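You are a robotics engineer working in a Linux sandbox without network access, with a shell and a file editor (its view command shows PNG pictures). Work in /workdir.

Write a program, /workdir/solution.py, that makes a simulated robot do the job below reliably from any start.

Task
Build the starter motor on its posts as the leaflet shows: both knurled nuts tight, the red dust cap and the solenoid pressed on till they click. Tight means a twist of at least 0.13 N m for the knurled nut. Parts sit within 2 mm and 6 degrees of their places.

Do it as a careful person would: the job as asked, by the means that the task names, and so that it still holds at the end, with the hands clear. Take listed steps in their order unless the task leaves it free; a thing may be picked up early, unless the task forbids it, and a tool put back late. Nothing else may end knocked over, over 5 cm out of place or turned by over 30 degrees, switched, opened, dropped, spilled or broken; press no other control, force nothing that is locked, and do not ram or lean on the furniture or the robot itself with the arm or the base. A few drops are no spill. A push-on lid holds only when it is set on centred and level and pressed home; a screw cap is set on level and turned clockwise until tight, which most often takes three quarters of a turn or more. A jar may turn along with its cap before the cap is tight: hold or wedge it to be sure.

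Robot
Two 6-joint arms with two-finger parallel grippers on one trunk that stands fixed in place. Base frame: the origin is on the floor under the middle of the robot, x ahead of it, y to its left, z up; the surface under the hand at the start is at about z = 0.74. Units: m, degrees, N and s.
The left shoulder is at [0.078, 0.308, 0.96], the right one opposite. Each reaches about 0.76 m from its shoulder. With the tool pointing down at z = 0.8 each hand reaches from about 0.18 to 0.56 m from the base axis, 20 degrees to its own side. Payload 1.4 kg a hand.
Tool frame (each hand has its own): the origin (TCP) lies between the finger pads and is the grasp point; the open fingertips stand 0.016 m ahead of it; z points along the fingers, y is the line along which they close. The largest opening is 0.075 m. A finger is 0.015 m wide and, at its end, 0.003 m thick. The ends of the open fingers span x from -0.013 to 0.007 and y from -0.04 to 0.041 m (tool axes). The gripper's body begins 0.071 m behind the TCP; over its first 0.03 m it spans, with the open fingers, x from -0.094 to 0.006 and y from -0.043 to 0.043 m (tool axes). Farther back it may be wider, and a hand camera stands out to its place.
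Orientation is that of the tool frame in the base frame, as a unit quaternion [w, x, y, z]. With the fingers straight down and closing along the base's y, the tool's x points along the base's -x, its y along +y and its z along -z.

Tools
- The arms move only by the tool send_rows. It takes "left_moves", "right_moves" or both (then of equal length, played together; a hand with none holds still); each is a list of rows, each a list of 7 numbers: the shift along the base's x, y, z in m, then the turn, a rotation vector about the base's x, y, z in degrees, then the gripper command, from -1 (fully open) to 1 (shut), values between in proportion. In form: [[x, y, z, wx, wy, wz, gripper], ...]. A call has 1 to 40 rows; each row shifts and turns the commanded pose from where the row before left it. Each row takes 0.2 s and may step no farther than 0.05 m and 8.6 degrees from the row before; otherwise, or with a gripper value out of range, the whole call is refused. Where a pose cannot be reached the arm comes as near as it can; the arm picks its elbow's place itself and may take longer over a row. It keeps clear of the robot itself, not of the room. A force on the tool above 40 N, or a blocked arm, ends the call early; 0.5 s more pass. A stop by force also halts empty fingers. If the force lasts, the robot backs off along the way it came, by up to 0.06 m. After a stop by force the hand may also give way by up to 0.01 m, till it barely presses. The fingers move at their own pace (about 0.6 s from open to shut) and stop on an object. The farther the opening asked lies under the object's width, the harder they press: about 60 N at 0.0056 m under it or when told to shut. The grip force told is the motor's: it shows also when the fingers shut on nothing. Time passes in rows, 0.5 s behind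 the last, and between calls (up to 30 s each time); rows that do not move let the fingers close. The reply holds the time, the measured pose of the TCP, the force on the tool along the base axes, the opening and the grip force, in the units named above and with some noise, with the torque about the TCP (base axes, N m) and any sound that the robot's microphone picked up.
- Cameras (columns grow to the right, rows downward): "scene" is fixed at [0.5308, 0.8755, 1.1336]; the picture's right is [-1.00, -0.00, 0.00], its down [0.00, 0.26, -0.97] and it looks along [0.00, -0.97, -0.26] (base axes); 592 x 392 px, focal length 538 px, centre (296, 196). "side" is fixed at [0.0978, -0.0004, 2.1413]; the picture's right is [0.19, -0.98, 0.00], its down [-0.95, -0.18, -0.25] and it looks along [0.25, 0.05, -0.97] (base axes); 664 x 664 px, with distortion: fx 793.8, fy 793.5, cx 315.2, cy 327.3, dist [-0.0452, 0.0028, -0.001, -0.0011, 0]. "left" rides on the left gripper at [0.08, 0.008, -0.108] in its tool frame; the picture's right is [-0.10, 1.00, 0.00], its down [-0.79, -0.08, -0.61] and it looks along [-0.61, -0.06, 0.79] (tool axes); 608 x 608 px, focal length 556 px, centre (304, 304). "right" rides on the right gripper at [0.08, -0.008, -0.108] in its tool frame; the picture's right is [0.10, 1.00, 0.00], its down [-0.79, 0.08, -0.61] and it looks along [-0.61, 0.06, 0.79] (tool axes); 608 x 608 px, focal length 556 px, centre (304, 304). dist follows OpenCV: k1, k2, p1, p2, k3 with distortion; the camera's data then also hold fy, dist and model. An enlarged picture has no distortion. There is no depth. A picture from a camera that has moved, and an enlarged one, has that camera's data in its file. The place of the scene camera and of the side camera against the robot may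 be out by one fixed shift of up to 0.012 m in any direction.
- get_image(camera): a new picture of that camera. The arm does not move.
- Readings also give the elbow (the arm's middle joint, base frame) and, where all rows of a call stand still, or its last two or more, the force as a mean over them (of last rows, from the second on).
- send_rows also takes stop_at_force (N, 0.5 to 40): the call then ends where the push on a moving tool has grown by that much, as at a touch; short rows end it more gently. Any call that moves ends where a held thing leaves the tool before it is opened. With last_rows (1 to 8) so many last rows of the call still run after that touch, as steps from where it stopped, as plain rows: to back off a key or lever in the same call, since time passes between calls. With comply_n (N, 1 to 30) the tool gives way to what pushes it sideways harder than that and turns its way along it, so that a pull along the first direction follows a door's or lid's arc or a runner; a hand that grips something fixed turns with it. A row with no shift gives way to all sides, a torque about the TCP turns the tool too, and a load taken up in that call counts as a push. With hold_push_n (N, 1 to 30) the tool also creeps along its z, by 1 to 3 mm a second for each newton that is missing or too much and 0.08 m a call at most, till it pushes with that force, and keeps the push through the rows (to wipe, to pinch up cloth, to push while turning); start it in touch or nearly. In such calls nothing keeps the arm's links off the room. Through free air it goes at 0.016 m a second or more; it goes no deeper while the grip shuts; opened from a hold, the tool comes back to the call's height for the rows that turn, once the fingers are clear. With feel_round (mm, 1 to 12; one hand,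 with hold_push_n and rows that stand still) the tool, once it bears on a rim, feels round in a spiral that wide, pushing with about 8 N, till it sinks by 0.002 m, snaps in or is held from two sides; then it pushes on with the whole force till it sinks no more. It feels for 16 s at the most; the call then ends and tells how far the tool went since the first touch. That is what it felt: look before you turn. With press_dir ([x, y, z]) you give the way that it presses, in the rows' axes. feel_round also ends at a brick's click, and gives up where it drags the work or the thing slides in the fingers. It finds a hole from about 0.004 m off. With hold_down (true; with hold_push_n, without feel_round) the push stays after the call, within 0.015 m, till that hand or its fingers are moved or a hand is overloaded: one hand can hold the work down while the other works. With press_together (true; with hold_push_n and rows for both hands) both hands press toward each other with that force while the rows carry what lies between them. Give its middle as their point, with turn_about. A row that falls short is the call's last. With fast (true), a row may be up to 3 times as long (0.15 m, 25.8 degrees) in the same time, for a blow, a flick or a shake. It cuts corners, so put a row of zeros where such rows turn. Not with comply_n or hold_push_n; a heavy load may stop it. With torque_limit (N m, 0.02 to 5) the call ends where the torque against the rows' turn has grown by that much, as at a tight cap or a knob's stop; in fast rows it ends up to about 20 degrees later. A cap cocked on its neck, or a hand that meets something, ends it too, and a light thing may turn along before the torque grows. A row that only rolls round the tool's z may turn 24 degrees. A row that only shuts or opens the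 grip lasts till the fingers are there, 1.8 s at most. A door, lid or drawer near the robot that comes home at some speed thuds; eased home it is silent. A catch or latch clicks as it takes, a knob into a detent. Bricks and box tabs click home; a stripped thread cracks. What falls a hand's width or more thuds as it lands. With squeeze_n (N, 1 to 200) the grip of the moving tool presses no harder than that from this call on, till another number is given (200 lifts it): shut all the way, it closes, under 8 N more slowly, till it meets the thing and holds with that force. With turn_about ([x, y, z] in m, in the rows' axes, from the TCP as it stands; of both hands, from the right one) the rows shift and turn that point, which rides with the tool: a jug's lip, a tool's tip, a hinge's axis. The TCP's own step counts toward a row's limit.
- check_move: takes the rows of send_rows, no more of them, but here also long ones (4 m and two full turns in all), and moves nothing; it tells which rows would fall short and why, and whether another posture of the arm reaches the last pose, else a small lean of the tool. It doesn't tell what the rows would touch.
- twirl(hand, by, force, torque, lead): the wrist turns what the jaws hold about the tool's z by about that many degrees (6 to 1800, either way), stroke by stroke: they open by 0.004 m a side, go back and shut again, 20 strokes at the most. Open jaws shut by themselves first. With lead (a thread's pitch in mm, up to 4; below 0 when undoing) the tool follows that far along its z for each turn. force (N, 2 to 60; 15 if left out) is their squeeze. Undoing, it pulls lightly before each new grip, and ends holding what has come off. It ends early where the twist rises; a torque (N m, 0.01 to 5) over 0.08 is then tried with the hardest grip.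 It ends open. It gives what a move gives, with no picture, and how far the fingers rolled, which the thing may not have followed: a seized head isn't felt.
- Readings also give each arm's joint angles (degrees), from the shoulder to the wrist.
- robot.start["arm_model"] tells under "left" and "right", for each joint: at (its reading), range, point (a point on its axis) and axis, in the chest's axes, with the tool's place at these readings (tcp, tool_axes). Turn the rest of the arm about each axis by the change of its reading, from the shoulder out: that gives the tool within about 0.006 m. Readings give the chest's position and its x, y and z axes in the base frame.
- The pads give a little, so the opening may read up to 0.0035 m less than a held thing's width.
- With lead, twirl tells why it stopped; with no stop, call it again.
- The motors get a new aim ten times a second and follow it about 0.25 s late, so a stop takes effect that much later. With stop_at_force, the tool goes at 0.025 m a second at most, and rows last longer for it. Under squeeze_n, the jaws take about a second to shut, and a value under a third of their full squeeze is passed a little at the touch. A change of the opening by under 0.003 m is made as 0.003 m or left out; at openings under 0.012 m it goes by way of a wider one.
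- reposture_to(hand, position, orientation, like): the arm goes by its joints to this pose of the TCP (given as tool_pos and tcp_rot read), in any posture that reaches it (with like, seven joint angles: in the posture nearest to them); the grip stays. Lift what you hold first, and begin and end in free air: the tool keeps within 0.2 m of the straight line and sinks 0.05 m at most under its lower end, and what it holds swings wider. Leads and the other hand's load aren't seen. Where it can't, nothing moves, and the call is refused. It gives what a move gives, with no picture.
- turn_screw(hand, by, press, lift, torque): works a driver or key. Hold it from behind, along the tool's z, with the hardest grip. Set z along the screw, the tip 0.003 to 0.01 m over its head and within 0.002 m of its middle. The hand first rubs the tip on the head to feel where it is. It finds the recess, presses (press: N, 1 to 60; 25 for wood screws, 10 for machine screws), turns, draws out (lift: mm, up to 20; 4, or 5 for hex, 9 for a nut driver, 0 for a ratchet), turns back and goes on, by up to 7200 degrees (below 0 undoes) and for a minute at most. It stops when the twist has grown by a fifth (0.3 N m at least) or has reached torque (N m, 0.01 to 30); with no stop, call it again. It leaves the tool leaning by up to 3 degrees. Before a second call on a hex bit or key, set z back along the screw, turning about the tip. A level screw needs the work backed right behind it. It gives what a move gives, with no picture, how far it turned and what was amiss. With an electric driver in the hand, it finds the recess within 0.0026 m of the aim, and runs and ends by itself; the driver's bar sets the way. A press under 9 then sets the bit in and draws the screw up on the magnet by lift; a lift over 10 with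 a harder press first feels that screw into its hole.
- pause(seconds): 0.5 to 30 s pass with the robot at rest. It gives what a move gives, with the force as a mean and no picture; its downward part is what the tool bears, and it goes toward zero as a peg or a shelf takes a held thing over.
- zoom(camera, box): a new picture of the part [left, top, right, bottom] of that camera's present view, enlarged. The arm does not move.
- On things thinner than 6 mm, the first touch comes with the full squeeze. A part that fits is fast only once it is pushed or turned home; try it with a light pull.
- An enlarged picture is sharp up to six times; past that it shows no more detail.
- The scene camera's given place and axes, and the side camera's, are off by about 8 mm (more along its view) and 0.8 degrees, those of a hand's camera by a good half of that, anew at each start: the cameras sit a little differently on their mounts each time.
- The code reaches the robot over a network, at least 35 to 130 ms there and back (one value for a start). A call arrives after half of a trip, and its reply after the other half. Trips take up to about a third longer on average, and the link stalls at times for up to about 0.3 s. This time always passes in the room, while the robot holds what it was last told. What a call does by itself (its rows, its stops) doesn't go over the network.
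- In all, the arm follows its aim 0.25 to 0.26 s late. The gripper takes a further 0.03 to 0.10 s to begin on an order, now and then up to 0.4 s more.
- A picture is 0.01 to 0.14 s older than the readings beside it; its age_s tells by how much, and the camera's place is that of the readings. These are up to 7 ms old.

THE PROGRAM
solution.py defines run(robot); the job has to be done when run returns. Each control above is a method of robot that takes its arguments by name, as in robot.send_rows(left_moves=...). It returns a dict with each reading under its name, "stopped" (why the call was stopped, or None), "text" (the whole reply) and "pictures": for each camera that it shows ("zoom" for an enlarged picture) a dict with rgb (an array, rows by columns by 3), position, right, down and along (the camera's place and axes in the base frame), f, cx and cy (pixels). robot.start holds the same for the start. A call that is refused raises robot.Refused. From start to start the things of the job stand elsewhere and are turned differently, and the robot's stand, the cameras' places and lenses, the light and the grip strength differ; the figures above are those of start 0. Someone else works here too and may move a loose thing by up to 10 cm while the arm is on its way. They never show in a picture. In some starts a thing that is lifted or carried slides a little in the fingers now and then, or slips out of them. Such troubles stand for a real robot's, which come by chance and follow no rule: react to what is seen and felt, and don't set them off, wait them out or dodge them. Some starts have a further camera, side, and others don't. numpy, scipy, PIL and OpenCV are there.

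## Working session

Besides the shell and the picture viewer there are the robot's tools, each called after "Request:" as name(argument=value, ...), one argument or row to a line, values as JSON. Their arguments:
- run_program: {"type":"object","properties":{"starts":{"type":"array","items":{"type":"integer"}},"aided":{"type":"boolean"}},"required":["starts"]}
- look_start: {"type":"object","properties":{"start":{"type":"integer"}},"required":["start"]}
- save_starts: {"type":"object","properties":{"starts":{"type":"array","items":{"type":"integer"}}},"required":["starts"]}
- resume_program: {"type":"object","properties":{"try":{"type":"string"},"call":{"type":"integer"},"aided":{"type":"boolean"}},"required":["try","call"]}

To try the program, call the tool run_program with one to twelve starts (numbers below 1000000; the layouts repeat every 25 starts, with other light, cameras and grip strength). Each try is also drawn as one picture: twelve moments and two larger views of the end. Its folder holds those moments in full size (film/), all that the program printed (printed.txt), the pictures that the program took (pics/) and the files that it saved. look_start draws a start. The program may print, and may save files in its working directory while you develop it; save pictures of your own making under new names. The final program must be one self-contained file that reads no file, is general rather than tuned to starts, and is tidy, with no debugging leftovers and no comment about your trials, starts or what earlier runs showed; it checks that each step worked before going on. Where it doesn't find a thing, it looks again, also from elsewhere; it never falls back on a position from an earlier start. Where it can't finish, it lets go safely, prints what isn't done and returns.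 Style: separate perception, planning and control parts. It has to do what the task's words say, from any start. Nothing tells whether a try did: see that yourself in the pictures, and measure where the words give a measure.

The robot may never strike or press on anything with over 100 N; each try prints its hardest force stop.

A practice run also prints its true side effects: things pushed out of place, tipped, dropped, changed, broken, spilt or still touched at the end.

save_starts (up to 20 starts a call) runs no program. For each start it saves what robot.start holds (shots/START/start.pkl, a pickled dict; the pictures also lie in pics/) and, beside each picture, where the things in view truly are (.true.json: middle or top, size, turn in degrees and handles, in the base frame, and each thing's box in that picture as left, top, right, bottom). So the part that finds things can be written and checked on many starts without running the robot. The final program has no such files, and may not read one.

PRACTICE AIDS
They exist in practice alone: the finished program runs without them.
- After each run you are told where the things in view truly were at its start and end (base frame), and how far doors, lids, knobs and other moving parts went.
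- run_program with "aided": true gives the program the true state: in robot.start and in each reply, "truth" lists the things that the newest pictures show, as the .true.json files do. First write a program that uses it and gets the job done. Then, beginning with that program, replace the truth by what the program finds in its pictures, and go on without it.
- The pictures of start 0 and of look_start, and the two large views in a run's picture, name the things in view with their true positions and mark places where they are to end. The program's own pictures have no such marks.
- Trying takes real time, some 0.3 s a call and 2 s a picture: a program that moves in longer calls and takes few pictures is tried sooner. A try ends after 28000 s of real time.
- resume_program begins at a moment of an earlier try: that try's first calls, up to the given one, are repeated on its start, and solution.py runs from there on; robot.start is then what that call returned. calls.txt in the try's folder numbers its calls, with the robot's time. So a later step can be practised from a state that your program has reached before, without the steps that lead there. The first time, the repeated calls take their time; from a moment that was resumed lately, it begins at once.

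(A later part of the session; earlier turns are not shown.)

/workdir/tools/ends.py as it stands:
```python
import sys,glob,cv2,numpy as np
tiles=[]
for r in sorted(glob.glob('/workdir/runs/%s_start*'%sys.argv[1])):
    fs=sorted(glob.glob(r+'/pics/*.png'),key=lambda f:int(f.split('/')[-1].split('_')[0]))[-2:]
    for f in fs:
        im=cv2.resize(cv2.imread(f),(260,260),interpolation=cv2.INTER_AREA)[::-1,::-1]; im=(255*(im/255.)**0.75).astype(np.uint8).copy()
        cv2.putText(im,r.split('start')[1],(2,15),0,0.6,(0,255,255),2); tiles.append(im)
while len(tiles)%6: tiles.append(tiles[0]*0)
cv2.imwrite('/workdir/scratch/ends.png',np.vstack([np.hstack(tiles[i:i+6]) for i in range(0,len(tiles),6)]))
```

Request:
run_program(
  starts=[141,125,126,127,128,129,130,131,132,133,134,135],
)

```text
start 141: the program ran to its end; ended at 1489 s after 955 calls; force stops 0; side effects: none; picture: runs/061_start141/film.png
truly, at the start (base frame, m): pinion drive middle [0.478, 0.121, 0.773], turned 86.0 degrees; shift fork middle [0.569, 0.149, 0.756], turned 0.0 degrees; ring gear middle [0.269, 0.402, 0.75], turned 92.0 degrees; planet carrier middle [0.234, -0.123, 0.773], turned 5.0 degrees; planet gear middle [0.328, -0.005, 0.756], turned -1.0 degrees; planet gear middle [0.398, -0.131, 0.756], turned -36.0 degrees; planet gear middle [0.601, -0.02, 0.744], turned -165.0 degrees; gear cover plate middle [0.256, 0.13, 0.758], turned 10.0 degrees; starter armature middle [0.263, 0.045, 0.803], turned -144.0 degrees; field frame middle [0.521, 0.329, 0.792], turned 56.0 degrees; brush plate middle [0.404, 0.225, 0.759], turned -90.0 degrees; end bracket middle [0.392, 0.357, 0.764], turned -136.0 degrees; solenoid plunger middle [0.231, -0.209,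 0.762], turned -103.0 degrees; return spring middle [0.528, -0.22, 0.751], turned -96.0 degrees; knurled nut middle [0.297, -0.229, 0.746], turned 43.0 degrees; knurled nut middle [0.371, -0.09, 0.758], turned -65.0 degrees
truly, at the end (base frame, m): pinion drive middle [0.377, 0.105, 0.785], turned 94.0 degrees; shift fork middle [0.377, 0.077, 0.807], turned -89.0 degrees; ring gear middle [0.377, 0.105, 0.817], turned 138.0 degrees; planet carrier middle [0.377, 0.105, 0.79], turned -90.0 degrees; planet gear middle [0.39, 0.105, 0.819], turned 26.0 degrees; planet gear middle [0.37, 0.117, 0.819], turned 153.0 degrees; planet gear middle [0.37, 0.093, 0.819], turned 126.0 degrees; gear cover plate middle [0.377, 0.105, 0.83], turned -117.0 degrees; starter armature middle [0.377, 0.105, 0.866], turned -106.0 degrees; field frame middle [0.377, 0.105, 0.856], turned -90.0 degrees; brush plate middle [0.377, 0.104, 0.899], turned -89.0 degrees; end bracket middle [0.377, 0.105, 0.91], turned -90.0 degrees; solenoid plunger middle [0.377, 0.047, 0.829], turned -177.0 degrees; knurled nut middle [0.339, 0.105, 0.917], turned 28.0 degrees; knurled nut middle [0.415, 0.105, 0.918], turned -70.0 degrees; dust cap middle [0.377, 0.105, 0.919], turned -27.0 degrees
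Trying again, since the ring gear lies otherwise than was planned for.
Trying again, since the planet carrier has left the hand.
Trying again, since the planet gear lies too deep in the hand.
The starter motor is built.

start 125: the program ran to its end; ended at 1896 s after 1327 calls; force stops 0; side effects: none; picture: runs/061_start125/film.png
truly, at the start (base frame, m): pinion drive middle [0.488, -0.348, 0.758], turned 39.0 degrees; shift fork middle [0.684, -0.182, 0.748], turned 85.0 degrees; ring gear middle [0.323, 0.226, 0.75], turned -139.0 degrees; planet carrier middle [0.695, -0.278, 0.773], turned -55.0 degrees; planet gear middle [0.367, 0.124, 0.756], turned -55.0 degrees; planet gear middle [0.687, -0.083, 0.744], turned 174.0 degrees; planet gear middle [0.686, 0.054, 0.744], turned -174.0 degrees; gear cover plate middle [0.405, 0.197, 0.758], turned 88.0 degrees; starter armature middle [0.544, 0.31, 0.791], turned -53.0 degrees; field frame middle [0.718, 0.205, 0.77], turned -86.0 degrees; brush plate middle [0.488, 0.134, 0.759], turned -32.0 degrees; end bracket middle [0.497, 0.218, 0.764], turned -90.0 degrees; solenoid plunger middle [0.327, -0.183, 0.762], turned 39.0 degrees; return spring middle [0.601, 0.049, 0.763], turned -164.0 degrees; knurled nut middle [0.335, -0.283, 0.746], turned 30.0 degrees; knurled nut middle [0.495, -0.201, 0.758], turned -52.0 degrees
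truly, at the end (base frame, m): pinion drive middle [0.477, 0.005, 0.785], turned 74.0 degrees; shift fork middle [0.478, -0.023, 0.807], turned -90.0 degrees; ring gear middle [0.478, 0.005, 0.817], turned -150.0 degrees; planet carrier middle [0.478, 0.005, 0.79], turned 30.0 degrees; planet gear middle [0.491, 0.005, 0.819], turned 141.0 degrees; planet gear middle [0.471, -0.007, 0.819], turned 102.0 degrees; planet gear middle [0.471, 0.017, 0.819], turned -141.0 degrees; gear cover plate middle [0.478, 0.005, 0.83], turned 119.0 degrees; starter armature middle [0.478, 0.005, 0.866], turned -66.0 degrees; field frame middle [0.478, 0.005, 0.856], turned -91.0 degrees; brush plate middle [0.478, 0.005, 0.899], turned -91.0 degrees; end bracket middle [0.478, 0.005, 0.91], turned -90.0 degrees; solenoid plunger middle [0.477, -0.053, 0.829], turned -45.0 degrees; return spring middle [0.478, -0.053, 0.852], turned -136.0 degrees; knurled nut middle [0.439, 0.005, 0.917], turned 17.0 degrees; knurled nut middle [0.515, 0.005, 0.918], turned -52.0 degrees
Trying again, since the planet gear is not where it was.
Trying again, since the grip has missed the planet gear.
Trying again, since the planet gear lies too deep in the hand.
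Trying again, since the planet gear lies too deep in the hand.
Trying again, since the hand has met something.
Trying again, since the solenoid lies otherwise than was planned for.
The starter motor is built.

start 126: the program ran to its end; ended at 1604 s after 1022 calls; force stops 0; side effects: none; picture: runs/061_start126/film.png
truly, at the start (base frame, m): pinion drive middle [0.481, -0.22, 0.773], turned 127.0 degrees; shift fork middle [0.557, 0.219, 0.76], turned 133.0 degrees; ring gear middle [0.329, 0.314, 0.75], turned -25.0 degrees; planet carrier middle [0.453, -0.318, 0.753], turned -165.0 degrees; planet gear middle [0.558, -0.277, 0.756], turned -31.0 degrees; planet gear middle [0.614, -0.178, 0.747], turned -90.0 degrees; planet gear middle [0.544, -0.238, 0.756], turned 28.0 degrees; gear cover plate middle [0.511, 0.336, 0.746], turned -177.0 degrees; starter armature middle [0.626, -0.011, 0.791], turned -21.0 degrees; field frame middle [0.631, 0.083, 0.786], turned 178.0 degrees; brush plate middle [0.415, 0.101, 0.759], turned -88.0 degrees; end bracket middle [0.389, 0.22, 0.764], turned 89.0 degrees; solenoid plunger middle [0.274, -0.272, 0.762], turned 109.0 degrees; return spring middle [0.517, -0.174, 0.763], turned 177.0 degrees; knurled nut middle [0.638, -0.268, 0.746], turned 7.0 degrees; knurled nut middle [0.309, 0.032, 0.758], turned 48.0 degrees
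truly, at the end (base frame, m): pinion drive middle [0.427, 0.005, 0.785], turned 87.0 degrees; shift fork middle [0.427, -0.022, 0.807], turned -90.0 degrees; ring gear middle [0.427, 0.005, 0.817], turned 129.0 degrees; planet carrier middle [0.427, 0.005, 0.79], turned 30.0 degrees; planet gear middle [0.42, 0.017, 0.819], turned -97.0 degrees; planet gear middle [0.421, -0.006, 0.819], turned -160.0 degrees; planet gear middle [0.44, 0.005, 0.819], turned 22.0 degrees; gear cover plate middle [0.427, 0.005, 0.83], turned 87.0 degrees; starter armature middle [0.427, 0.005, 0.866], turned -8.0 degrees; field frame middle [0.427, 0.005, 0.856], turned -90.0 degrees; brush plate middle [0.427, 0.005, 0.899], turned 180.0 degrees; end bracket middle [0.427, 0.005, 0.91], turned 90.0 degrees; solenoid plunger middle [0.427, -0.053, 0.829], turned 63.0 degrees; return spring middle [0.427, -0.053, 0.852], turned -166.0 degrees; knurled nut middle [0.465, 0.005, 0.918], turned 28.0 degrees; knurled nut middle [0.389, 0.005, 0.917], turned -13.0 degrees
Trying again, since the planet gear lies too deep in the hand.
Trying again, since the planet gear has shifted in the hand.
Trying again, since the planet gear has shifted in the hand.
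Trying again, since there is no clear way.
The starter motor is built.

start 127: the program ran to its end; ended at 1576 s after 1084 calls; force stops 0; side effects: none; picture: runs/061_start127/film.png
truly, at the start (base frame, m): pinion drive middle [0.481, -0.278, 0.758], turned -30.0 degrees; shift fork middle [0.348, 0.314, 0.76], turned -129.0 degrees; ring gear middle [0.278, 0.207, 0.756], turned -160.0 degrees; planet carrier middle [0.613, -0.156, 0.773], turned 174.0 degrees; planet gear middle [0.282, 0.13, 0.744], turned -53.0 degrees; planet gear middle [0.628, -0.076, 0.744], turned -176.0 degrees; planet gear middle [0.569, -0.09, 0.756], turned -19.0 degrees; gear cover plate middle [0.313, -0.003, 0.758], turned -150.0 degrees; starter armature middle [0.592, 0.188, 0.803], turned 51.0 degrees; field frame middle [0.623, 0.299, 0.786], turned 43.0 degrees; brush plate middle [0.454, 0.175, 0.759], turned -90.0 degrees; end bracket middle [0.46, 0.295, 0.764], turned -23.0 degrees; solenoid plunger middle [0.641, 0.103, 0.762], turned -21.0 degrees; return spring middle [0.342, 0.06, 0.763], turned -156.0 degrees; knurled nut middle [0.52, 0.209, 0.758], turned 137.0 degrees; knurled nut middle [0.33, -0.203, 0.758], turned -75.0 degrees
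truly, at the end (base frame, m): pinion drive middle [0.427, 0.055, 0.785], turned 91.0 degrees; shift fork middle [0.427, 0.027, 0.807], turned -90.0 degrees; ring gear middle [0.427, 0.055, 0.817], turned -68.0 degrees; planet carrier middle [0.427, 0.055, 0.79], turned 152.0 degrees; planet gear middle [0.42, 0.067, 0.819], turned 143.0 degrees; planet gear middle [0.421, 0.043, 0.819], turned -7.0 degrees; planet gear middle [0.441, 0.055, 0.819], turned -11.0 degrees; gear cover plate middle [0.428, 0.054, 0.83], turned -111.0 degrees; starter armature middle [0.428, 0.054, 0.866], turned 36.0 degrees; field frame middle [0.428, 0.054, 0.856], turned -90.0 degrees; brush plate middle [0.428, 0.054, 0.899], turned -90.0 degrees; end bracket middle [0.428, 0.054, 0.91], turned -90.0 degrees; solenoid plunger middle [0.427, -0.003, 0.829], turned 26.0 degrees; return spring middle [0.428, -0.003, 0.852], turned -145.0 degrees; knurled nut middle [0.389, 0.055, 0.917], turned 70.0 degrees; knurled nut middle [0.465, 0.055, 0.918], turned -74.0 degrees
Trying again, since the grip has missed the planet gear.
Trying again, since the grip has missed the nut.
Trying again, since the solenoid is not where it was.
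The starter motor is built.

start 128: the program ran to its end; ended at 1532 s after 993 calls; force stops 0; side effects: none; picture: runs/061_start128/film.png
truly, at the start (base frame, m): pinion drive middle [0.605, -0.15, 0.761], turned 96.0 degrees; shift fork middle [0.368, 0.008, 0.76], turned -118.0 degrees; ring gear middle [0.333, 0.411, 0.762], turned -19.0 degrees; planet carrier middle [0.424, -0.084, 0.785], turned 11.0 degrees; planet gear middle [0.512, 0.011, 0.756], turned 44.0 degrees; planet gear middle [0.584, 0.112, 0.756], turned -120.0 degrees; planet gear middle [0.53, -0.072, 0.756], turned 30.0 degrees; gear cover plate middle [0.284, 0.059, 0.753], turned -3.0 degrees; starter armature middle [0.271, 0.21, 0.791], turned -61.0 degrees; field frame middle [0.634, 0.336, 0.786], turned -169.0 degrees; brush plate middle [0.46, 0.26, 0.759], turned -126.0 degrees; end bracket middle [0.451, 0.402, 0.764], turned -148.0 degrees; solenoid plunger middle [0.653, -0.05, 0.762], turned 147.0 degrees; return spring middle [0.627, 0.233, 0.746], turned -87.0 degrees; knurled nut middle [0.337, -0.164, 0.746], turned -53.0 degrees; knurled nut middle [0.305, -0.11, 0.758], turned 39.0 degrees
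truly, at the end (base frame, m): pinion drive middle [0.427, 0.155, 0.785], turned 147.0 degrees; shift fork middle [0.427, 0.128, 0.807], turned -90.0 degrees; ring gear middle [0.427, 0.155, 0.817], turned -10.0 degrees; planet carrier middle [0.427, 0.155, 0.79], turned 28.0 degrees; planet gear middle [0.419, 0.143, 0.819], turned -25.0 degrees; planet gear middle [0.42, 0.167, 0.819], turned 19.0 degrees; planet gear middle [0.44, 0.154, 0.819], turned -156.0 degrees; gear cover plate middle [0.426, 0.155, 0.83], turned -88.0 degrees; starter armature middle [0.427, 0.155, 0.866], turned -19.0 degrees; field frame middle [0.427, 0.155, 0.856], turned -91.0 degrees; brush plate middle [0.427, 0.154, 0.899], turned 180.0 degrees; end bracket middle [0.427, 0.154, 0.91], turned 90.0 degrees; solenoid plunger middle [0.426, 0.097, 0.829], turned -174.0 degrees; return spring middle [0.426, 0.097, 0.852], turned 152.0 degrees; knurled nut middle [0.389, 0.155, 0.917], turned -82.0 degrees; knurled nut middle [0.465, 0.155, 0.918], turned 75.0 degrees
Trying again, since the grip has missed the planet gear.
Trying again, since the grip has missed the planet gear.
Trying again, since the planet gear is not where it was.
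Trying again, since the planet gear lies too deep in the hand.
Trying again, since there is no clear way.
The starter motor is built.

start 129: the program ran to its end; ended at 1610 s after 1038 calls; force stops 0; side effects: none; picture: runs/061_start129/film.png
truly, at the start (base frame, m): pinion drive middle [0.642, 0.116, 0.761], turned -151.0 degrees; shift fork middle [0.262, 0.194, 0.748], turned -111.0 degrees; ring gear middle [0.277, 0.296, 0.756], turned -75.0 degrees; planet carrier middle [0.553, -0.292, 0.773], turned 41.0 degrees; planet gear middle [0.278, 0.018, 0.744], turned 139.0 degrees; planet gear middle [0.325, -0.051, 0.756], turned -47.0 degrees; planet gear middle [0.38, -0.315, 0.744], turned 133.0 degrees; gear cover plate middle [0.339, 0.131, 0.758], turned -177.0 degrees; starter armature middle [0.531, 0.155, 0.803], turned -126.0 degrees; field frame middle [0.542, 0.3, 0.792], turned 83.0 degrees; brush plate middle [0.439, 0.159, 0.759], turned -68.0 degrees; end bracket middle [0.447, 0.268, 0.764], turned -90.0 degrees; solenoid plunger middle [0.27, -0.126, 0.762], turned -64.0 degrees; return spring middle [0.364, -0.142, 0.763], turned 93.0 degrees; knurled nut middle [0.435, -0.166, 0.758], turned -176.0 degrees; knurled nut middle [0.282, 0.118, 0.746], turned 59.0 degrees
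truly, at the end (base frame, m): pinion drive middle [0.427, 0.056, 0.785], turned 80.0 degrees; shift fork middle [0.427, 0.028, 0.807], turned -91.0 degrees; ring gear middle [0.427, 0.055, 0.817], turned 22.0 degrees; planet carrier middle [0.427, 0.055, 0.79], turned 148.0 degrees; planet gear middle [0.42, 0.044, 0.819], turned 110.0 degrees; planet gear middle [0.441, 0.055, 0.819], turned -29.0 degrees; planet gear middle [0.421, 0.067, 0.819], turned 20.0 degrees; gear cover plate middle [0.427, 0.055, 0.83], turned -142.0 degrees; starter armature middle [0.427, 0.055, 0.866], turned -126.0 degrees; field frame middle [0.427, 0.055, 0.856], turned -90.0 degrees; brush plate middle [0.427, 0.055, 0.899], turned -91.0 degrees; end bracket middle [0.427, 0.055, 0.91], turned -90.0 degrees; solenoid plunger middle [0.427, -0.003, 0.829], turned -93.0 degrees; knurled nut middle [0.465, 0.055, 0.918], turned -159.0 degrees; knurled nut middle [0.389, 0.056, 0.917], turned -74.0 degrees; dust cap middle [0.427, 0.055, 0.919], turned -46.0 degrees
Trying again, since there is no clear way.
Trying again, since the knurled nut has left the hand.
The starter motor is built.

start 130: the program ran to its end; ended at 2283 s after 1345 calls; force stops 0; side effects: none; picture: runs/061_start130/film.png
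truly, at the start (base frame, m): pinion drive middle [0.615, -0.127, 0.761], turned 156.0 degrees; shift fork middle [0.564, 0.025, 0.76], turned -90.0 degrees; ring gear middle [0.323, 0.15, 0.762], turned 129.0 degrees; planet carrier middle [0.572, -0.333, 0.773], turned -18.0 degrees; planet gear middle [0.259, -0.098, 0.744], turned -115.0 degrees; planet gear middle [0.562, 0.151, 0.756], turned 166.0 degrees; planet gear middle [0.56, 0.081, 0.756], turned -108.0 degrees; gear cover plate middle [0.318, -0.02, 0.758], turned 177.0 degrees; starter armature middle [0.632, 0.126, 0.791], turned -103.0 degrees; field frame middle [0.56, 0.215, 0.792], turned -177.0 degrees; brush plate middle [0.491, 0.116, 0.759], turned 158.0 degrees; end bracket middle [0.46, 0.313, 0.752], turned -103.0 degrees; solenoid plunger middle [0.362, -0.332, 0.762], turned -76.0 degrees; return spring middle [0.614, -0.013, 0.746], turned -91.0 degrees; knurled nut middle [0.5, -0.279, 0.758], turned -118.0 degrees; knurled nut middle [0.417, -0.241, 0.758], turned -38.0 degrees
truly, at the end (base frame, m): pinion drive middle [0.427, 0.005, 0.785], turned -135.0 degrees; shift fork middle [0.427, -0.022, 0.807], turned -91.0 degrees; ring gear middle [0.427, 0.005, 0.817], turned 161.0 degrees; planet carrier middle [0.427, 0.005, 0.79], turned 28.0 degrees; planet gear middle [0.441, 0.005, 0.819], turned 73.0 degrees; planet gear middle [0.42, -0.006, 0.819], turned 34.0 degrees; planet gear middle [0.421, 0.018, 0.819], turned -12.0 degrees; gear cover plate middle [0.427, 0.006, 0.83], turned 140.0 degrees; starter armature middle [0.428, 0.005, 0.866], turned -103.0 degrees; field frame middle [0.428, 0.005, 0.856], turned -91.0 degrees; brush plate middle [0.428, 0.005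, 0.899], turned 180.0 degrees; end bracket middle [0.428, 0.005, 0.91], turned -90.0 degrees; solenoid plunger middle [0.427, -0.053, 0.829], turned -135.0 degrees; return spring middle [0.614, -0.013, 0.746], turned -91.0 degrees; knurled nut middle [0.389, 0.005, 0.917], turned -124.0 degrees; knurled nut middle [0.465, 0.005, 0.918], turned -22.0 degrees
Trying again, since the shift fork has shifted in the hand.
Trying again, since the planet gear lies too deep in the hand.
Trying again, since the return spring is not where it was.
Trying again, since the return spring can't be gripped where it seems to lie.
Trying again, since the return spring can't be gripped where it seems to lie.
Trying again, since the return spring can't be gripped where it seems to lie.
Trying again, since the return spring can't be gripped where it seems to lie.
Trying again, since the return spring can't be gripped where it seems to lie.
Trying again, since the return spring can't be gripped where it seems to lie.
Trying again, since the return spring can't be gripped where it seems to lie.
Trying again, since the return spring can't be found.
Stopped, since the return spring could not be put in its place. Not done: fit the return spring, fit the solenoid.

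start 131: the program ran to its end; ended at 1593 s after 1065 calls; force stops 0; side effects: none; picture: runs/061_start131/film.png
truly, at the start (base frame, m): pinion drive middle [0.323, 0.106, 0.773], turned 101.0 degrees; shift fork middle [0.598, 0.141, 0.76], turned -89.0 degrees; ring gear middle [0.313, 0.412, 0.75], turned -41.0 degrees; planet carrier middle [0.469, -0.218, 0.753], turned -149.0 degrees; planet gear middle [0.336, 0.162, 0.756], turned -157.0 degrees; planet gear middle [0.532, 0.049, 0.756], turned 87.0 degrees; planet gear middle [0.397, -0.141, 0.756], turned -29.0 degrees; gear cover plate middle [0.377, 0.293, 0.758], turned -161.0 degrees; starter armature middle [0.434, -0.019, 0.803], turned 15.0 degrees; field frame middle [0.271, 0.32, 0.786], turned 128.0 degrees; brush plate middle [0.454, 0.225, 0.759], turned -90.0 degrees; end bracket middle [0.607, 0.27, 0.763], turned -142.0 degrees; solenoid plunger middle [0.652, -0.138, 0.762], turned 80.0 degrees; return spring middle [0.373, 0.177, 0.763], turned 157.0 degrees; knurled nut middle [0.565, -0.147, 0.758], turned 163.0 degrees; knurled nut middle [0.324, -0.2, 0.748], turned -4.0 degrees
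truly, at the end (base frame, m): pinion drive middle [0.427, 0.106, 0.785], turned 120.0 degrees; shift fork middle [0.427, 0.077, 0.807], turned -90.0 degrees; ring gear middle [0.427, 0.105, 0.817], turned 61.0 degrees; planet carrier middle [0.427, 0.105, 0.79], turned 27.0 degrees; planet gear middle [0.44, 0.105, 0.819], turned -136.0 degrees; planet gear middle [0.42, 0.093, 0.819], turned 111.0 degrees; planet gear middle [0.42, 0.117, 0.819], turned -115.0 degrees; gear cover plate middle [0.427, 0.105, 0.83], turned -22.0 degrees; starter armature middle [0.427, 0.105, 0.866], turned 51.0 degrees; field frame middle [0.427, 0.105, 0.856], turned -90.0 degrees; brush plate middle [0.427, 0.105, 0.899], turned -90.0 degrees; end bracket middle [0.427, 0.105, 0.91], turned -91.0 degrees; solenoid plunger middle [0.427, 0.047, 0.829], turned 128.0 degrees; return spring middle [0.426, 0.047, 0.852], turned 163.0 degrees; knurled nut middle [0.465, 0.105, 0.918], turned 164.0 degrees; knurled nut middle [0.389, 0.105, 0.917], turned 148.0 degrees
Trying again, since the planet gear lies too deep in the hand.
Trying again, since the planet gear has shifted in the hand.
The starter motor is built.

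start 132: the program ran to its end; ended at 1383 s after 923 calls; force stops 0; side effects: none; picture: runs/061_start132/film.png
truly, at the start (base frame, m): pinion drive middle [0.485, -0.337, 0.761], turned 173.0 degrees; shift fork middle [0.515, -0.136, 0.76], turned 175.0 degrees; ring gear middle [0.257, 0.283, 0.757], turned -145.0 degrees; planet carrier middle [0.274, -0.043, 0.785], turned -16.0 degrees; planet gear middle [0.276, -0.26, 0.756], turned -61.0 degrees; planet gear middle [0.233, 0.106, 0.744], turned 134.0 degrees; planet gear middle [0.464, 0.065, 0.756], turned 66.0 degrees; gear cover plate middle [0.282, 0.165, 0.758], turned 4.0 degrees; starter armature middle [0.569, 0.115, 0.791], turned -138.0 degrees; field frame middle [0.545, 0.224, 0.792], turned -18.0 degrees; brush plate middle [0.372, 0.165, 0.759], turned -15.0 degrees; end bracket middle [0.398, 0.274, 0.761], turned 68.0 degrees; solenoid plunger middle [0.579, -0.096, 0.762], turned -124.0 degrees; return spring middle [0.472, -0.053, 0.763], turned -96.0 degrees; knurled nut middle [0.224, -0.088, 0.746], turned 180.0 degrees; knurled nut middle [0.219, -0.166, 0.746], turned 61.0 degrees
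truly, at the end (base frame, m): pinion drive middle [0.377, 0.005, 0.785], turned -94.0 degrees; shift fork middle [0.377, -0.022, 0.807], turned -91.0 degrees; ring gear middle [0.377, 0.005, 0.817], turned 151.0 degrees; planet gear middle [0.391, 0.005, 0.819], turned -143.0 degrees; planet gear middle [0.371, 0.016, 0.819], turned 41.0 degrees; gear cover plate middle [0.378, 0.005, 0.83], turned 25.0 degrees; starter armature middle [0.378, 0.004, 0.866], turned -140.0 degrees; field frame middle [0.377, 0.004, 0.856], turned -90.0 degrees; brush plate middle [0.377, 0.004, 0.899], turned 0.0 degrees; end bracket middle [0.377, 0.004, 0.91], turned -90.0 degrees; solenoid plunger middle [0.377, -0.053, 0.829], turned -71.0 degrees; return spring middle [0.378, -0.053, 0.852], turned -63.0 degrees; knurled nut middle [0.339, 0.005, 0.917], turned -56.0 degrees; knurled nut middle [0.415, 0.005, 0.918], turned -69.0 degrees; dust cap middle [0.377, 0.004, 0.919], turned -163.0 degrees; starter solenoid coil middle [0.377, -0.053, 0.853], turned -89.0 degrees
Trying again, since the planet gear can't be made out in the hand.
The starter motor is built.

start 133: the program ran to its end; ended at 1713 s after 1127 calls; force stops 0; side effects: none; picture: runs/061_start133/film.png
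truly, at the start (base frame, m): pinion drive middle [0.537, 0.0, 0.773], turned -62.0 degrees; shift fork middle [0.58, 0.063, 0.76], turned 14.0 degrees; ring gear middle [0.273, 0.147, 0.75], turned 156.0 degrees; planet carrier middle [0.623, -0.067, 0.773], turned 60.0 degrees; planet gear middle [0.553, -0.135, 0.756], turned -137.0 degrees; planet gear middle [0.508, 0.163, 0.756], turned 175.0 degrees; planet gear middle [0.48, -0.151, 0.756], turned -130.0 degrees; gear cover plate middle [0.634, 0.264, 0.746], turned 66.0 degrees; starter armature middle [0.565, 0.151, 0.803], turned 160.0 degrees; field frame middle [0.493, 0.346, 0.786], turned 179.0 degrees; brush plate middle [0.42, 0.177, 0.759], turned -172.0 degrees; end bracket middle [0.401, 0.321, 0.762], turned -100.0 degrees; solenoid plunger middle [0.263, -0.078, 0.762], turned -137.0 degrees; return spring middle [0.391, -0.1, 0.763], turned -136.0 degrees; knurled nut middle [0.593, -0.324, 0.746], turned 111.0 degrees; knurled nut middle [0.641, -0.192, 0.746], turned -7.0 degrees
truly, at the end (base frame, m): pinion drive middle [0.427, 0.055, 0.785], turned -75.0 degrees; shift fork middle [0.427, 0.027, 0.807], turned -90.0 degrees; ring gear middle [0.427, 0.055, 0.817], turned -121.0 degrees; planet carrier middle [0.427, 0.055, 0.79], turned 151.0 degrees; planet gear middle [0.421, 0.043, 0.819], turned 14.0 degrees; planet gear middle [0.44, 0.055, 0.819], turned 68.0 degrees; planet gear middle [0.42, 0.066, 0.819], turned 39.0 degrees; gear cover plate middle [0.427, 0.055, 0.83], turned -55.0 degrees; starter armature middle [0.427, 0.054, 0.866], turned 161.0 degrees; field frame middle [0.427, 0.054, 0.856], turned -90.0 degrees; brush plate middle [0.427, 0.054, 0.899], turned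 -180.0 degrees; end bracket middle [0.427, 0.054, 0.91], turned 90.0 degrees; solenoid plunger middle [0.427, -0.003, 0.829], turned -130.0 degrees; return spring middle [0.427, -0.003, 0.852], turned -125.0 degrees; knurled nut middle [0.465, 0.055, 0.918], turned 122.0 degrees; knurled nut middle [0.389, 0.055, 0.917], turned -22.0 degrees
Trying again, since the planet gear has shifted in the hand.
Trying again, since the planet gear has left the hand.
Trying again, since the planet gear has left the hand.
Trying again, since the gear cover plate is not where it was.
Trying again, since the solenoid plunger has left the hand.
The starter motor is built.

start 134: the program ran to its end; ended at 1560 s after 1025 calls; force stops 0; side effects: none; picture: runs/061_start134/film.png
truly, at the start (base frame, m): pinion drive middle [0.44, -0.28, 0.757], turned -172.0 degrees; shift fork middle [0.283, 0.039, 0.748], turned -81.0 degrees; ring gear middle [0.311, 0.327, 0.758], turned 43.0 degrees; planet carrier middle [0.627, 0.148, 0.773], turned -94.0 degrees; planet gear middle [0.587, -0.008, 0.756], turned 106.0 degrees; planet gear middle [0.258, -0.168, 0.744], turned 63.0 degrees; planet gear middle [0.624, -0.083, 0.744], turned -121.0 degrees; gear cover plate middle [0.292, -0.055, 0.754], turned -75.0 degrees; starter armature middle [0.304, 0.197, 0.803], turned 89.0 degrees; field frame middle [0.548, 0.073, 0.792], turned -61.0 degrees; brush plate middle [0.454, 0.175, 0.759], turned -90.0 degrees; end bracket middle [0.447, 0.268, 0.764], turned -90.0 degrees; solenoid plunger middle [0.271, -0.198, 0.751], turned -178.0 degrees; return spring middle [0.656, -0.118, 0.751], turned -84.0 degrees; knurled nut middle [0.368, -0.269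, 0.746], turned -61.0 degrees; knurled nut middle [0.665, -0.051, 0.746], turned -86.0 degrees
truly, at the end (base frame, m): pinion drive middle [0.426, 0.055, 0.785], turned -15.0 degrees; shift fork middle [0.427, 0.027, 0.807], turned -90.0 degrees; ring gear middle [0.427, 0.055, 0.817], turned 1.0 degrees; planet carrier middle [0.427, 0.055, 0.79], turned -89.0 degrees; planet gear middle [0.42, 0.043, 0.819], turned -36.0 degrees; planet gear middle [0.44, 0.055, 0.819], turned -98.0 degrees; planet gear middle [0.42, 0.067, 0.819], turned 114.0 degrees; gear cover plate middle [0.427, 0.055, 0.83], turned 0.0 degrees; field frame middle [0.427, 0.054, 0.856], turned -90.0 degrees; brush plate middle [0.427, 0.054, 0.899], turned -90.0 degrees; end bracket middle [0.426, 0.054, 0.91], turned -90.0 degrees; solenoid plunger middle [0.427, -0.003, 0.829], turned -151.0 degrees; return spring middle [0.427, -0.003, 0.852], turned -58.0 degrees; knurled nut middle [0.389, 0.055, 0.917], turned -108.0 degrees; knurled nut middle [0.465, 0.055, 0.918], turned -94.0 degrees; dust cap middle [0.426, 0.054, 0.919], turned 0.0 degrees
Trying again, since the planet gear is not where it was.
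The starter motor is built.

start 135: the program ran to its end; ended at 1544 s after 1022 calls; force stops 0; side effects: none; picture: runs/061_start135/film.png
truly, at the start (base frame, m): pinion drive middle [0.589, -0.282, 0.761], turned 68.0 degrees; shift fork middle [0.676, -0.177, 0.755], turned 161.0 degrees; ring gear middle [0.442, 0.309, 0.762], turned 52.0 degrees; planet carrier middle [0.464, -0.152, 0.785], turned 60.0 degrees; planet gear middle [0.336, -0.3, 0.744], turned 101.0 degrees; planet gear middle [0.678, -0.046, 0.744], turned -118.0 degrees; planet gear middle [0.453, -0.222, 0.756], turned -149.0 degrees; gear cover plate middle [0.365, 0.41, 0.746], turned 165.0 degrees; starter armature middle [0.359, 0.135, 0.803], turned -174.0 degrees; field frame middle [0.706, 0.127, 0.77], turned -93.0 degrees; brush plate middle [0.495, 0.216, 0.759], turned -177.0 degrees; end bracket middle [0.566, 0.356, 0.752], turned -89.0 degrees; solenoid plunger middle [0.41, 0.205, 0.774], turned 81.0 degrees; return spring middle [0.589, 0.08, 0.763], turned -4.0 degrees; knurled nut middle [0.327, -0.19, 0.746], turned -131.0 degrees; knurled nut middle [0.326, 0.04, 0.746], turned -48.0 degrees
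truly, at the end (base frame, m): pinion drive middle [0.477, 0.056, 0.785], turned 137.0 degrees; shift fork middle [0.477, 0.028, 0.807], turned -91.0 degrees; ring gear middle [0.477, 0.056, 0.817], turned 60.0 degrees; planet carrier middle [0.477, 0.055, 0.79], turned 151.0 degrees; planet gear middle [0.491, 0.056, 0.819], turned 95.0 degrees; planet gear middle [0.47, 0.043, 0.819], turned -54.0 degrees; planet gear middle [0.47, 0.067, 0.819], turned -127.0 degrees; gear cover plate middle [0.477, 0.056, 0.83], turned 168.0 degrees; starter armature middle [0.477, 0.056, 0.866], turned -157.0 degrees; field frame middle [0.477, 0.055, 0.856], turned -90.0 degrees; brush plate middle [0.477, 0.055, 0.899], turned 179.0 degrees; end bracket middle [0.477, 0.055, 0.91], turned -91.0 degrees; solenoid plunger middle [0.476, -0.003, 0.829], turned 64.0 degrees; return spring middle [0.477, -0.003, 0.852], turned 37.0 degrees; knurled nut middle [0.515, 0.055, 0.918], turned -115.0 degrees; knurled nut middle [0.439, 0.056, 0.917], turned -122.0 degrees
Trying again, since the planet gear has shifted in the hand.
Trying again, since the field frame lies otherwise than was planned for.
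The starter motor is built.
```

```bash
cd /workdir && cmp solution.py solution_060.py && python3 tools/ends.py 061 && cat runs/061_start130/printed.txt && wc -l solution.py && ls runs/061_start130/pics | wc -l
```

```text
Trying again, since the shift fork has shifted in the hand.
Trying again, since the planet gear lies too deep in the hand.
Trying again, since the return spring is not where it was.
Trying again, since the return spring can't be gripped where it seems to lie.
Trying again, since the return spring can't be gripped where it seems to lie.
Trying again, since the return spring can't be gripped where it seems to lie.
Trying again, since the return spring can't be gripped where it seems to lie.
Trying again, since the return spring can't be gripped where it seems to lie.
Trying again, since the return spring can't be gripped where it seems to lie.
Trying again, since the return spring can't be gripped where it seems to lie.
Trying again, since the return spring can't be found.
Stopped, since the return spring could not be put in its place. Not done: fit the return spring, fit the solenoid.
4324 solution.py
800
```

View /workdir/scratch/ends.png

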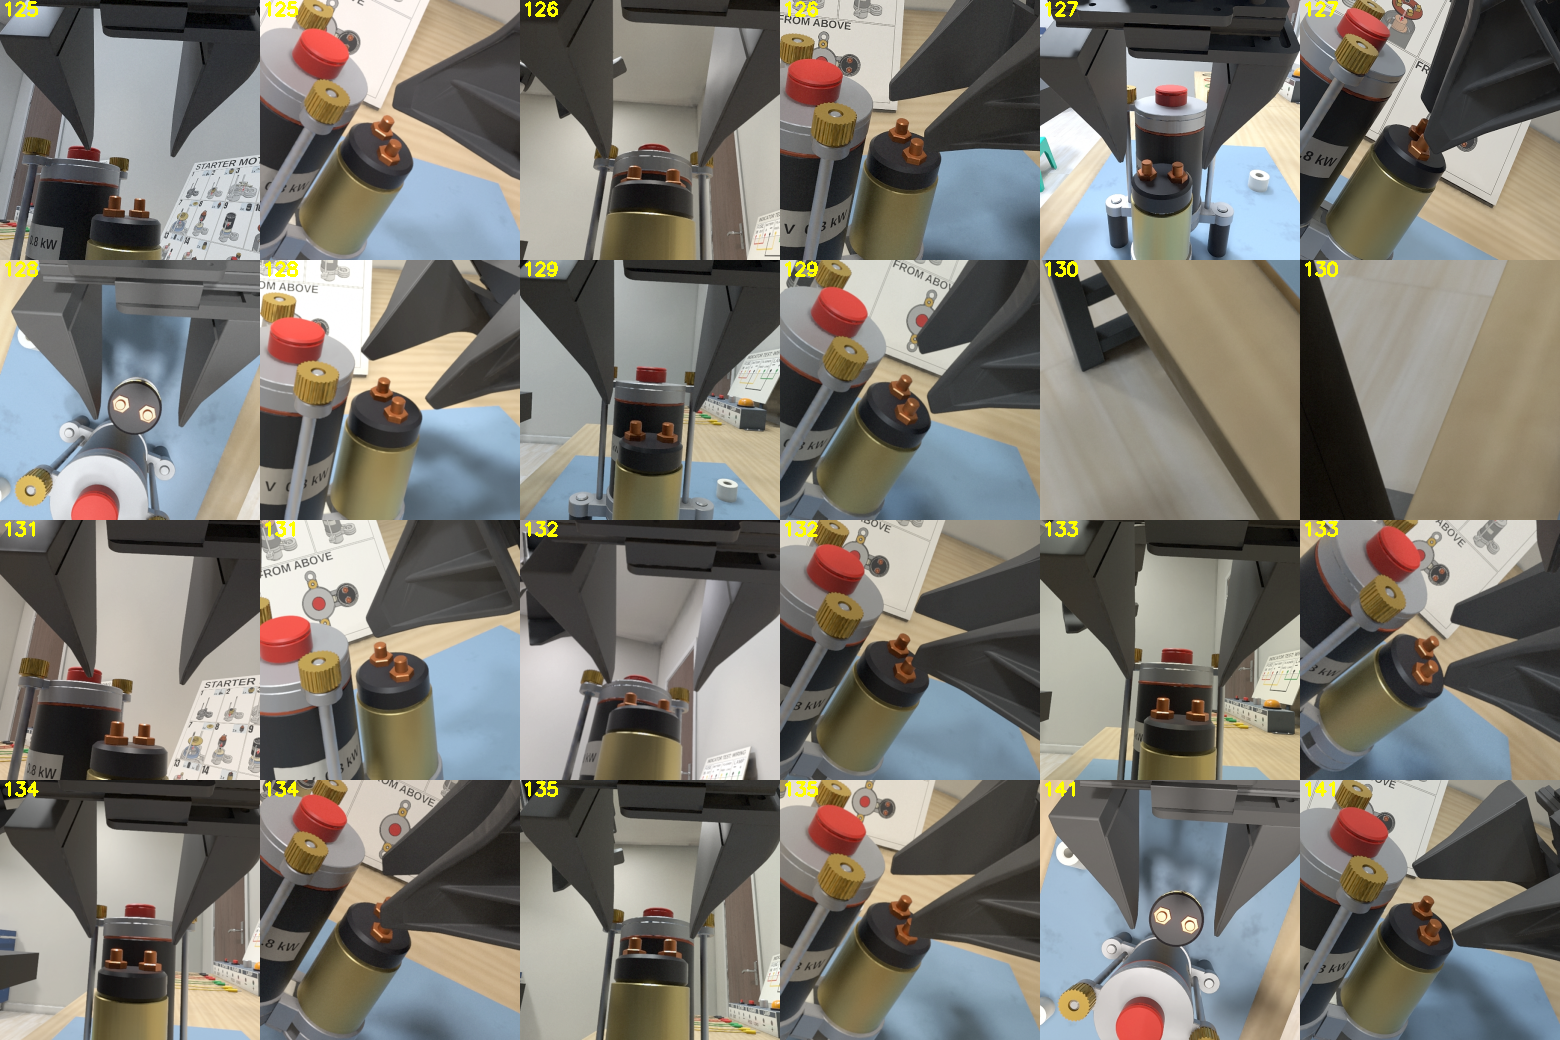

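```bash
cd /workdir && cat src/p_job.py
```

```text
from o_insertion import *

ATTEMPTS, SEARCHES = 28, 8
SEAT_SIGHTS = (0, 0.7), (50, 0.55), (-40, 0.85), (-50, 0.5), (30, 0.8)


class Job:
    """Builds the motor step by step, and tries again where something goes wrong."""

    def __init__(self, robot):
        self.robot = robot
        self.calibration = Calibration(robot.start)
        self.world = World(self.calibration.bench())
        self.rig = Rig(robot, self.calibration)
        self.sight = Sight(robot, self.rig, self.calibration, self.world)
        self.mover = Mover(self.rig, self.calibration, self.world)
        self.scout = Scout(self)
        self.last_seen, self.nuts_tight = {}, False
        self.seat_sights = itertools.cycle(SEAT_SIGHTS)

    def holder(self):
        return next((hand for hand in HANDS if self.rig.arms[hand].load), None)

    def way_to_fetch(self, step):
        """The first move for the handiest loose part of a step's kind, or else for another that is in its way."""
        world = self.world
        things = [thing for thing in world.loose if thing.kind is step.kind]
        things = [thing for thing in things if world.on_motor(thing.middle)] or things
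        plans = [next_transfer(Site(Setting(world, thing), thing.T), step) for thing in things]
        transfer = min(plans, key=lambda plan: plan[1])[0]
        for thing in things:
            if transfer is None and not world.on_motor(thing.middle) and thing.score > CLEAR_CREDIT:
                transfer = awkward_move(world, thing, step)
        if transfer is None:
            world.doubt(things[0])
            raise Lost(step.kind, things[0].middle, "can't be gripped where it seems to lie")
        return transfer

    def plan(self, step, direct):
        """The next move toward doing a step. Unless it may be direct, a held part is set down first."""
        if hand := self.holder():
            here = InHand(self.world, hand, self.rig.arms[hand].load)
            transfer = (here.setting.thing.kind is step.kind and next_transfer(here, step, direct)[0]) or way_down(here)
            if transfer is None:
                raise Stuck(f"there is no way to set the {here.setting.thing.kind.name} down")
        else:
            transfer = self.way_to_fetch(step)
        note("==", kind=transfer.target.thing.kind.name, hand=transfer.hand, cost=round(transfer.cost, 1), tilt=transfer.target.grips.tilt[transfer.give.index], lift=transfer.give.lift, direct=bool(transfer.target.step))
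        return transfer

    def perform(self, skill):
        """Runs a skill. The pose of the hand at which one has failed is shunned from then on."""
        try:
            return skill.run()
        except Stuck:
            self.world.failed_tools.append((skill.hand, skill.planned))
            raise

    def look_at_seat(self, step):
        """Views of a step's seat from both hands, each time from other places."""
        kind, views, (aside, steepness) = step.kind, [], next(self.seat_sights)
        points = apply(self.world.seat(step), np.array([heading(a) * kind.shape.girth * 0.8 + EZ * kind.height for a in range(0, 360, 45)]))
        for hand in HANDS:
            def preference(lines):
                length = np.linalg.norm(lines, axis=1)
                return 4 * length + np.abs(lines[:, 2] / length + steepness) + lines @ heading(SIDE[hand] * (90 + aside)) / length

            self.mover.park(other(hand))
            if self.mover.look_from(hand, points, (0.2, 0.25, 0.31), preference, self.world.motor()):
                views += self.sight.seat_views([hand], step)
        return views

    def check_seat(self, step, views):
        """Books a part as built if the views show it on its seat, and as loose if they show it near there."""
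        world, kind, seat = self.world, step.kind, self.world.seat(step)
        if kind is NUT:
            seat = shifted(seat, EZ * (NutInsertion.THREAD - step.seat[2]) * MM)
        self.last_seen[kind] = seat[:3, 3]
        for again in (False, True):
            views = self.look_at_seat(step) if again or not views else views
            fit = self.sight.measure_seated(kind, seat, views)
            seen = any(view.anchored for view in views) and fit.score > 0.45 + 0.1 * (kind is PLANET) and credit_for(kind, fit, views, world.motor()) > 0.25
            note("after", views, [(kind.shape, fit.seen_at), (world.motor_shape(), [world.bench] * 2)], fit=fit, moved=motion_between(seat, fit.T, seat[:3, 3]), anchors=np.array([v.anchor_score for v in views]), paint=round(painted(kind, fit, views, world.motor()), 2))
            if seen and is_seated(kind, fit.T, seat):
                world.built.append(Thing(kind, inv(world.bench) @ (fit.T if kind in LOOSELY_SEATED else seat)))
                if kind is PLANET:
                    world.turn_carrier(wrap(yaw_of(world.built[-1].middle), CARRIER.period))
                return True
        if seen:
            world.loose.append(Thing(kind, fit.T))
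        return False

    def recover(self, trouble):
        """Takes both hands back into free air after a trouble."""
        note("TROUBLE", trouble=trouble)
        print(f"Trying again, since {trouble}.")
        if isinstance(trouble, Lost):
            self.last_seen[trouble.kind] = trouble.where
        try:
            for hand, arm in self.rig.arms.items():
                if arm.grip > 0.99 and not arm.load:
                    self.rig.let_go(hand, arm.width + 10 * MM)
                self.mover.back_out(hand)
            if isinstance(trouble, NoWay):
                with contextlib.suppress(NoWay):
                    self.mover.park_both()
        except Stuck as further:
            self.recover(further)

    def is_missing(self, kind):
        known = self.world.built + self.world.loose + [arm.load for arm in self.rig.arms.values() if arm.load]
        return sum(thing.kind is kind for thing in known) < sum(step.kind is kind for step in STEPS)

    def find_again(self, step):
        """Looks for a lost part. Tells whether it has turned up on its seat."""
        where = self.last_seen.get(step.kind)
        if where is not None and np.linalg.norm((where - self.world.seat(step)[:3, 3])[:2]) < 0.03 and self.check_seat(step, []):
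            return True
        if self.is_missing(step.kind):
            self.scout.search(step.kind, where)
        return False

    def build(self, step):
        """Puts a part on its seat, by way of the board where it has to be gripped anew."""
        kind, world, failures, searches = step.kind, self.world, 0, 0
        world.failed_tools = []
        for _ in range(ATTEMPTS):
            searches += self.is_missing(kind)
            if searches > SEARCHES:
                break
            try:
                for lost in [lost for lost in self.last_seen if lost is not kind and self.is_missing(lost)]:
                    self.scout.search(lost, self.last_seen.pop(lost))
                if self.is_missing(kind) and self.find_again(step):
                    return
                transfer = self.plan(step, direct=failures < 2)
                if not self.holder():
                    failures = 0
                    self.perform(Picking(self, transfer))
                if transfer.target.step is None:
                    self.perform(SettingDown(self, transfer))
                elif self.check_seat(step, self.perform(INSERTIONS.get(kind, Insertion)(self, transfer))):
                    return
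            except Stuck as trouble:
                failures += 1 + isinstance(trouble, BadGrip)
                self.recover(trouble)
        raise Stuck(f"the {kind.name} could not be put in its place")

    def set_carrier(self):
        """Turns the carrier back to its place, where putting on the planets has moved it."""
        for attempt in range(7):
            try:
                self.sight.measure_planets(self.look_at_seat(*steps_of(CARRIER)))
                if abs(self.world.carrier_turn) < 3.5 + 0.3 * attempt:
                    return
                self.perform(Nudging(self))
            except Stuck as trouble:
                self.recover(trouble)
        if abs(self.world.carrier_turn) > 6:
            raise Stuck("the planet carrier could not be turned to its place")

    def tighten(self):
        """Runs both nuts down before either is pulled tight, so that the bracket stays level."""
        far, near = zip(steps_of(NUT), [thing for thing in self.world.built if thing.kind is NUT])
        for (step, nut), tight in ((far, False), (near, True), (far, True)):
            self.world.failed_tools = []
            for _ in range(8):
                try:
                    self.perform(Tightening(self, step, nut, tight))
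                    break
                except Stuck as trouble:
                    self.recover(trouble)
            else:
                raise Stuck("a nut could not be tightened")
        self.nuts_tight = True

    def prepare(self):
        self.scout.calibrate(view_of(self.robot.start["pictures"]["scene"]))
        self.scout.survey([step.kind for step in STEPS])

    def assemble(self):
        for step in STEPS[len(self.world.built):]:
            self.build(step)
            if step is steps_of(PLANET)[-1]:
                self.set_carrier()
            if step is steps_of(NUT)[-1]:
                self.tighten()

    def stand_clear(self):
        """Sets down whatever is still held, and parks both hands."""
        for _ in range(4):
            try:
                if hand := self.holder():
                    transfer = way_down(InHand(self.world, hand, self.rig.arms[hand].load))
                    if transfer:
                        self.perform(SettingDown(self, transfer))
                self.mover.park_both()
                return
            except Stuck as trouble:
                self.recover(trouble)

    def left_to_do(self):
        return [f"fit the {step.kind.name}" for step in STEPS[len(self.world.built):]] + ["tighten the nuts"] * (not self.nuts_tight)


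def run(robot):
    job = Job(robot)
    try:
        job.prepare()
        job.assemble()
    except Stuck as trouble:
        print(f"Stopped, since {trouble}. Not done: {', '.join(job.left_to_do())}.")
    else:
        print("The starter motor is built.")
    job.stand_clear()
```

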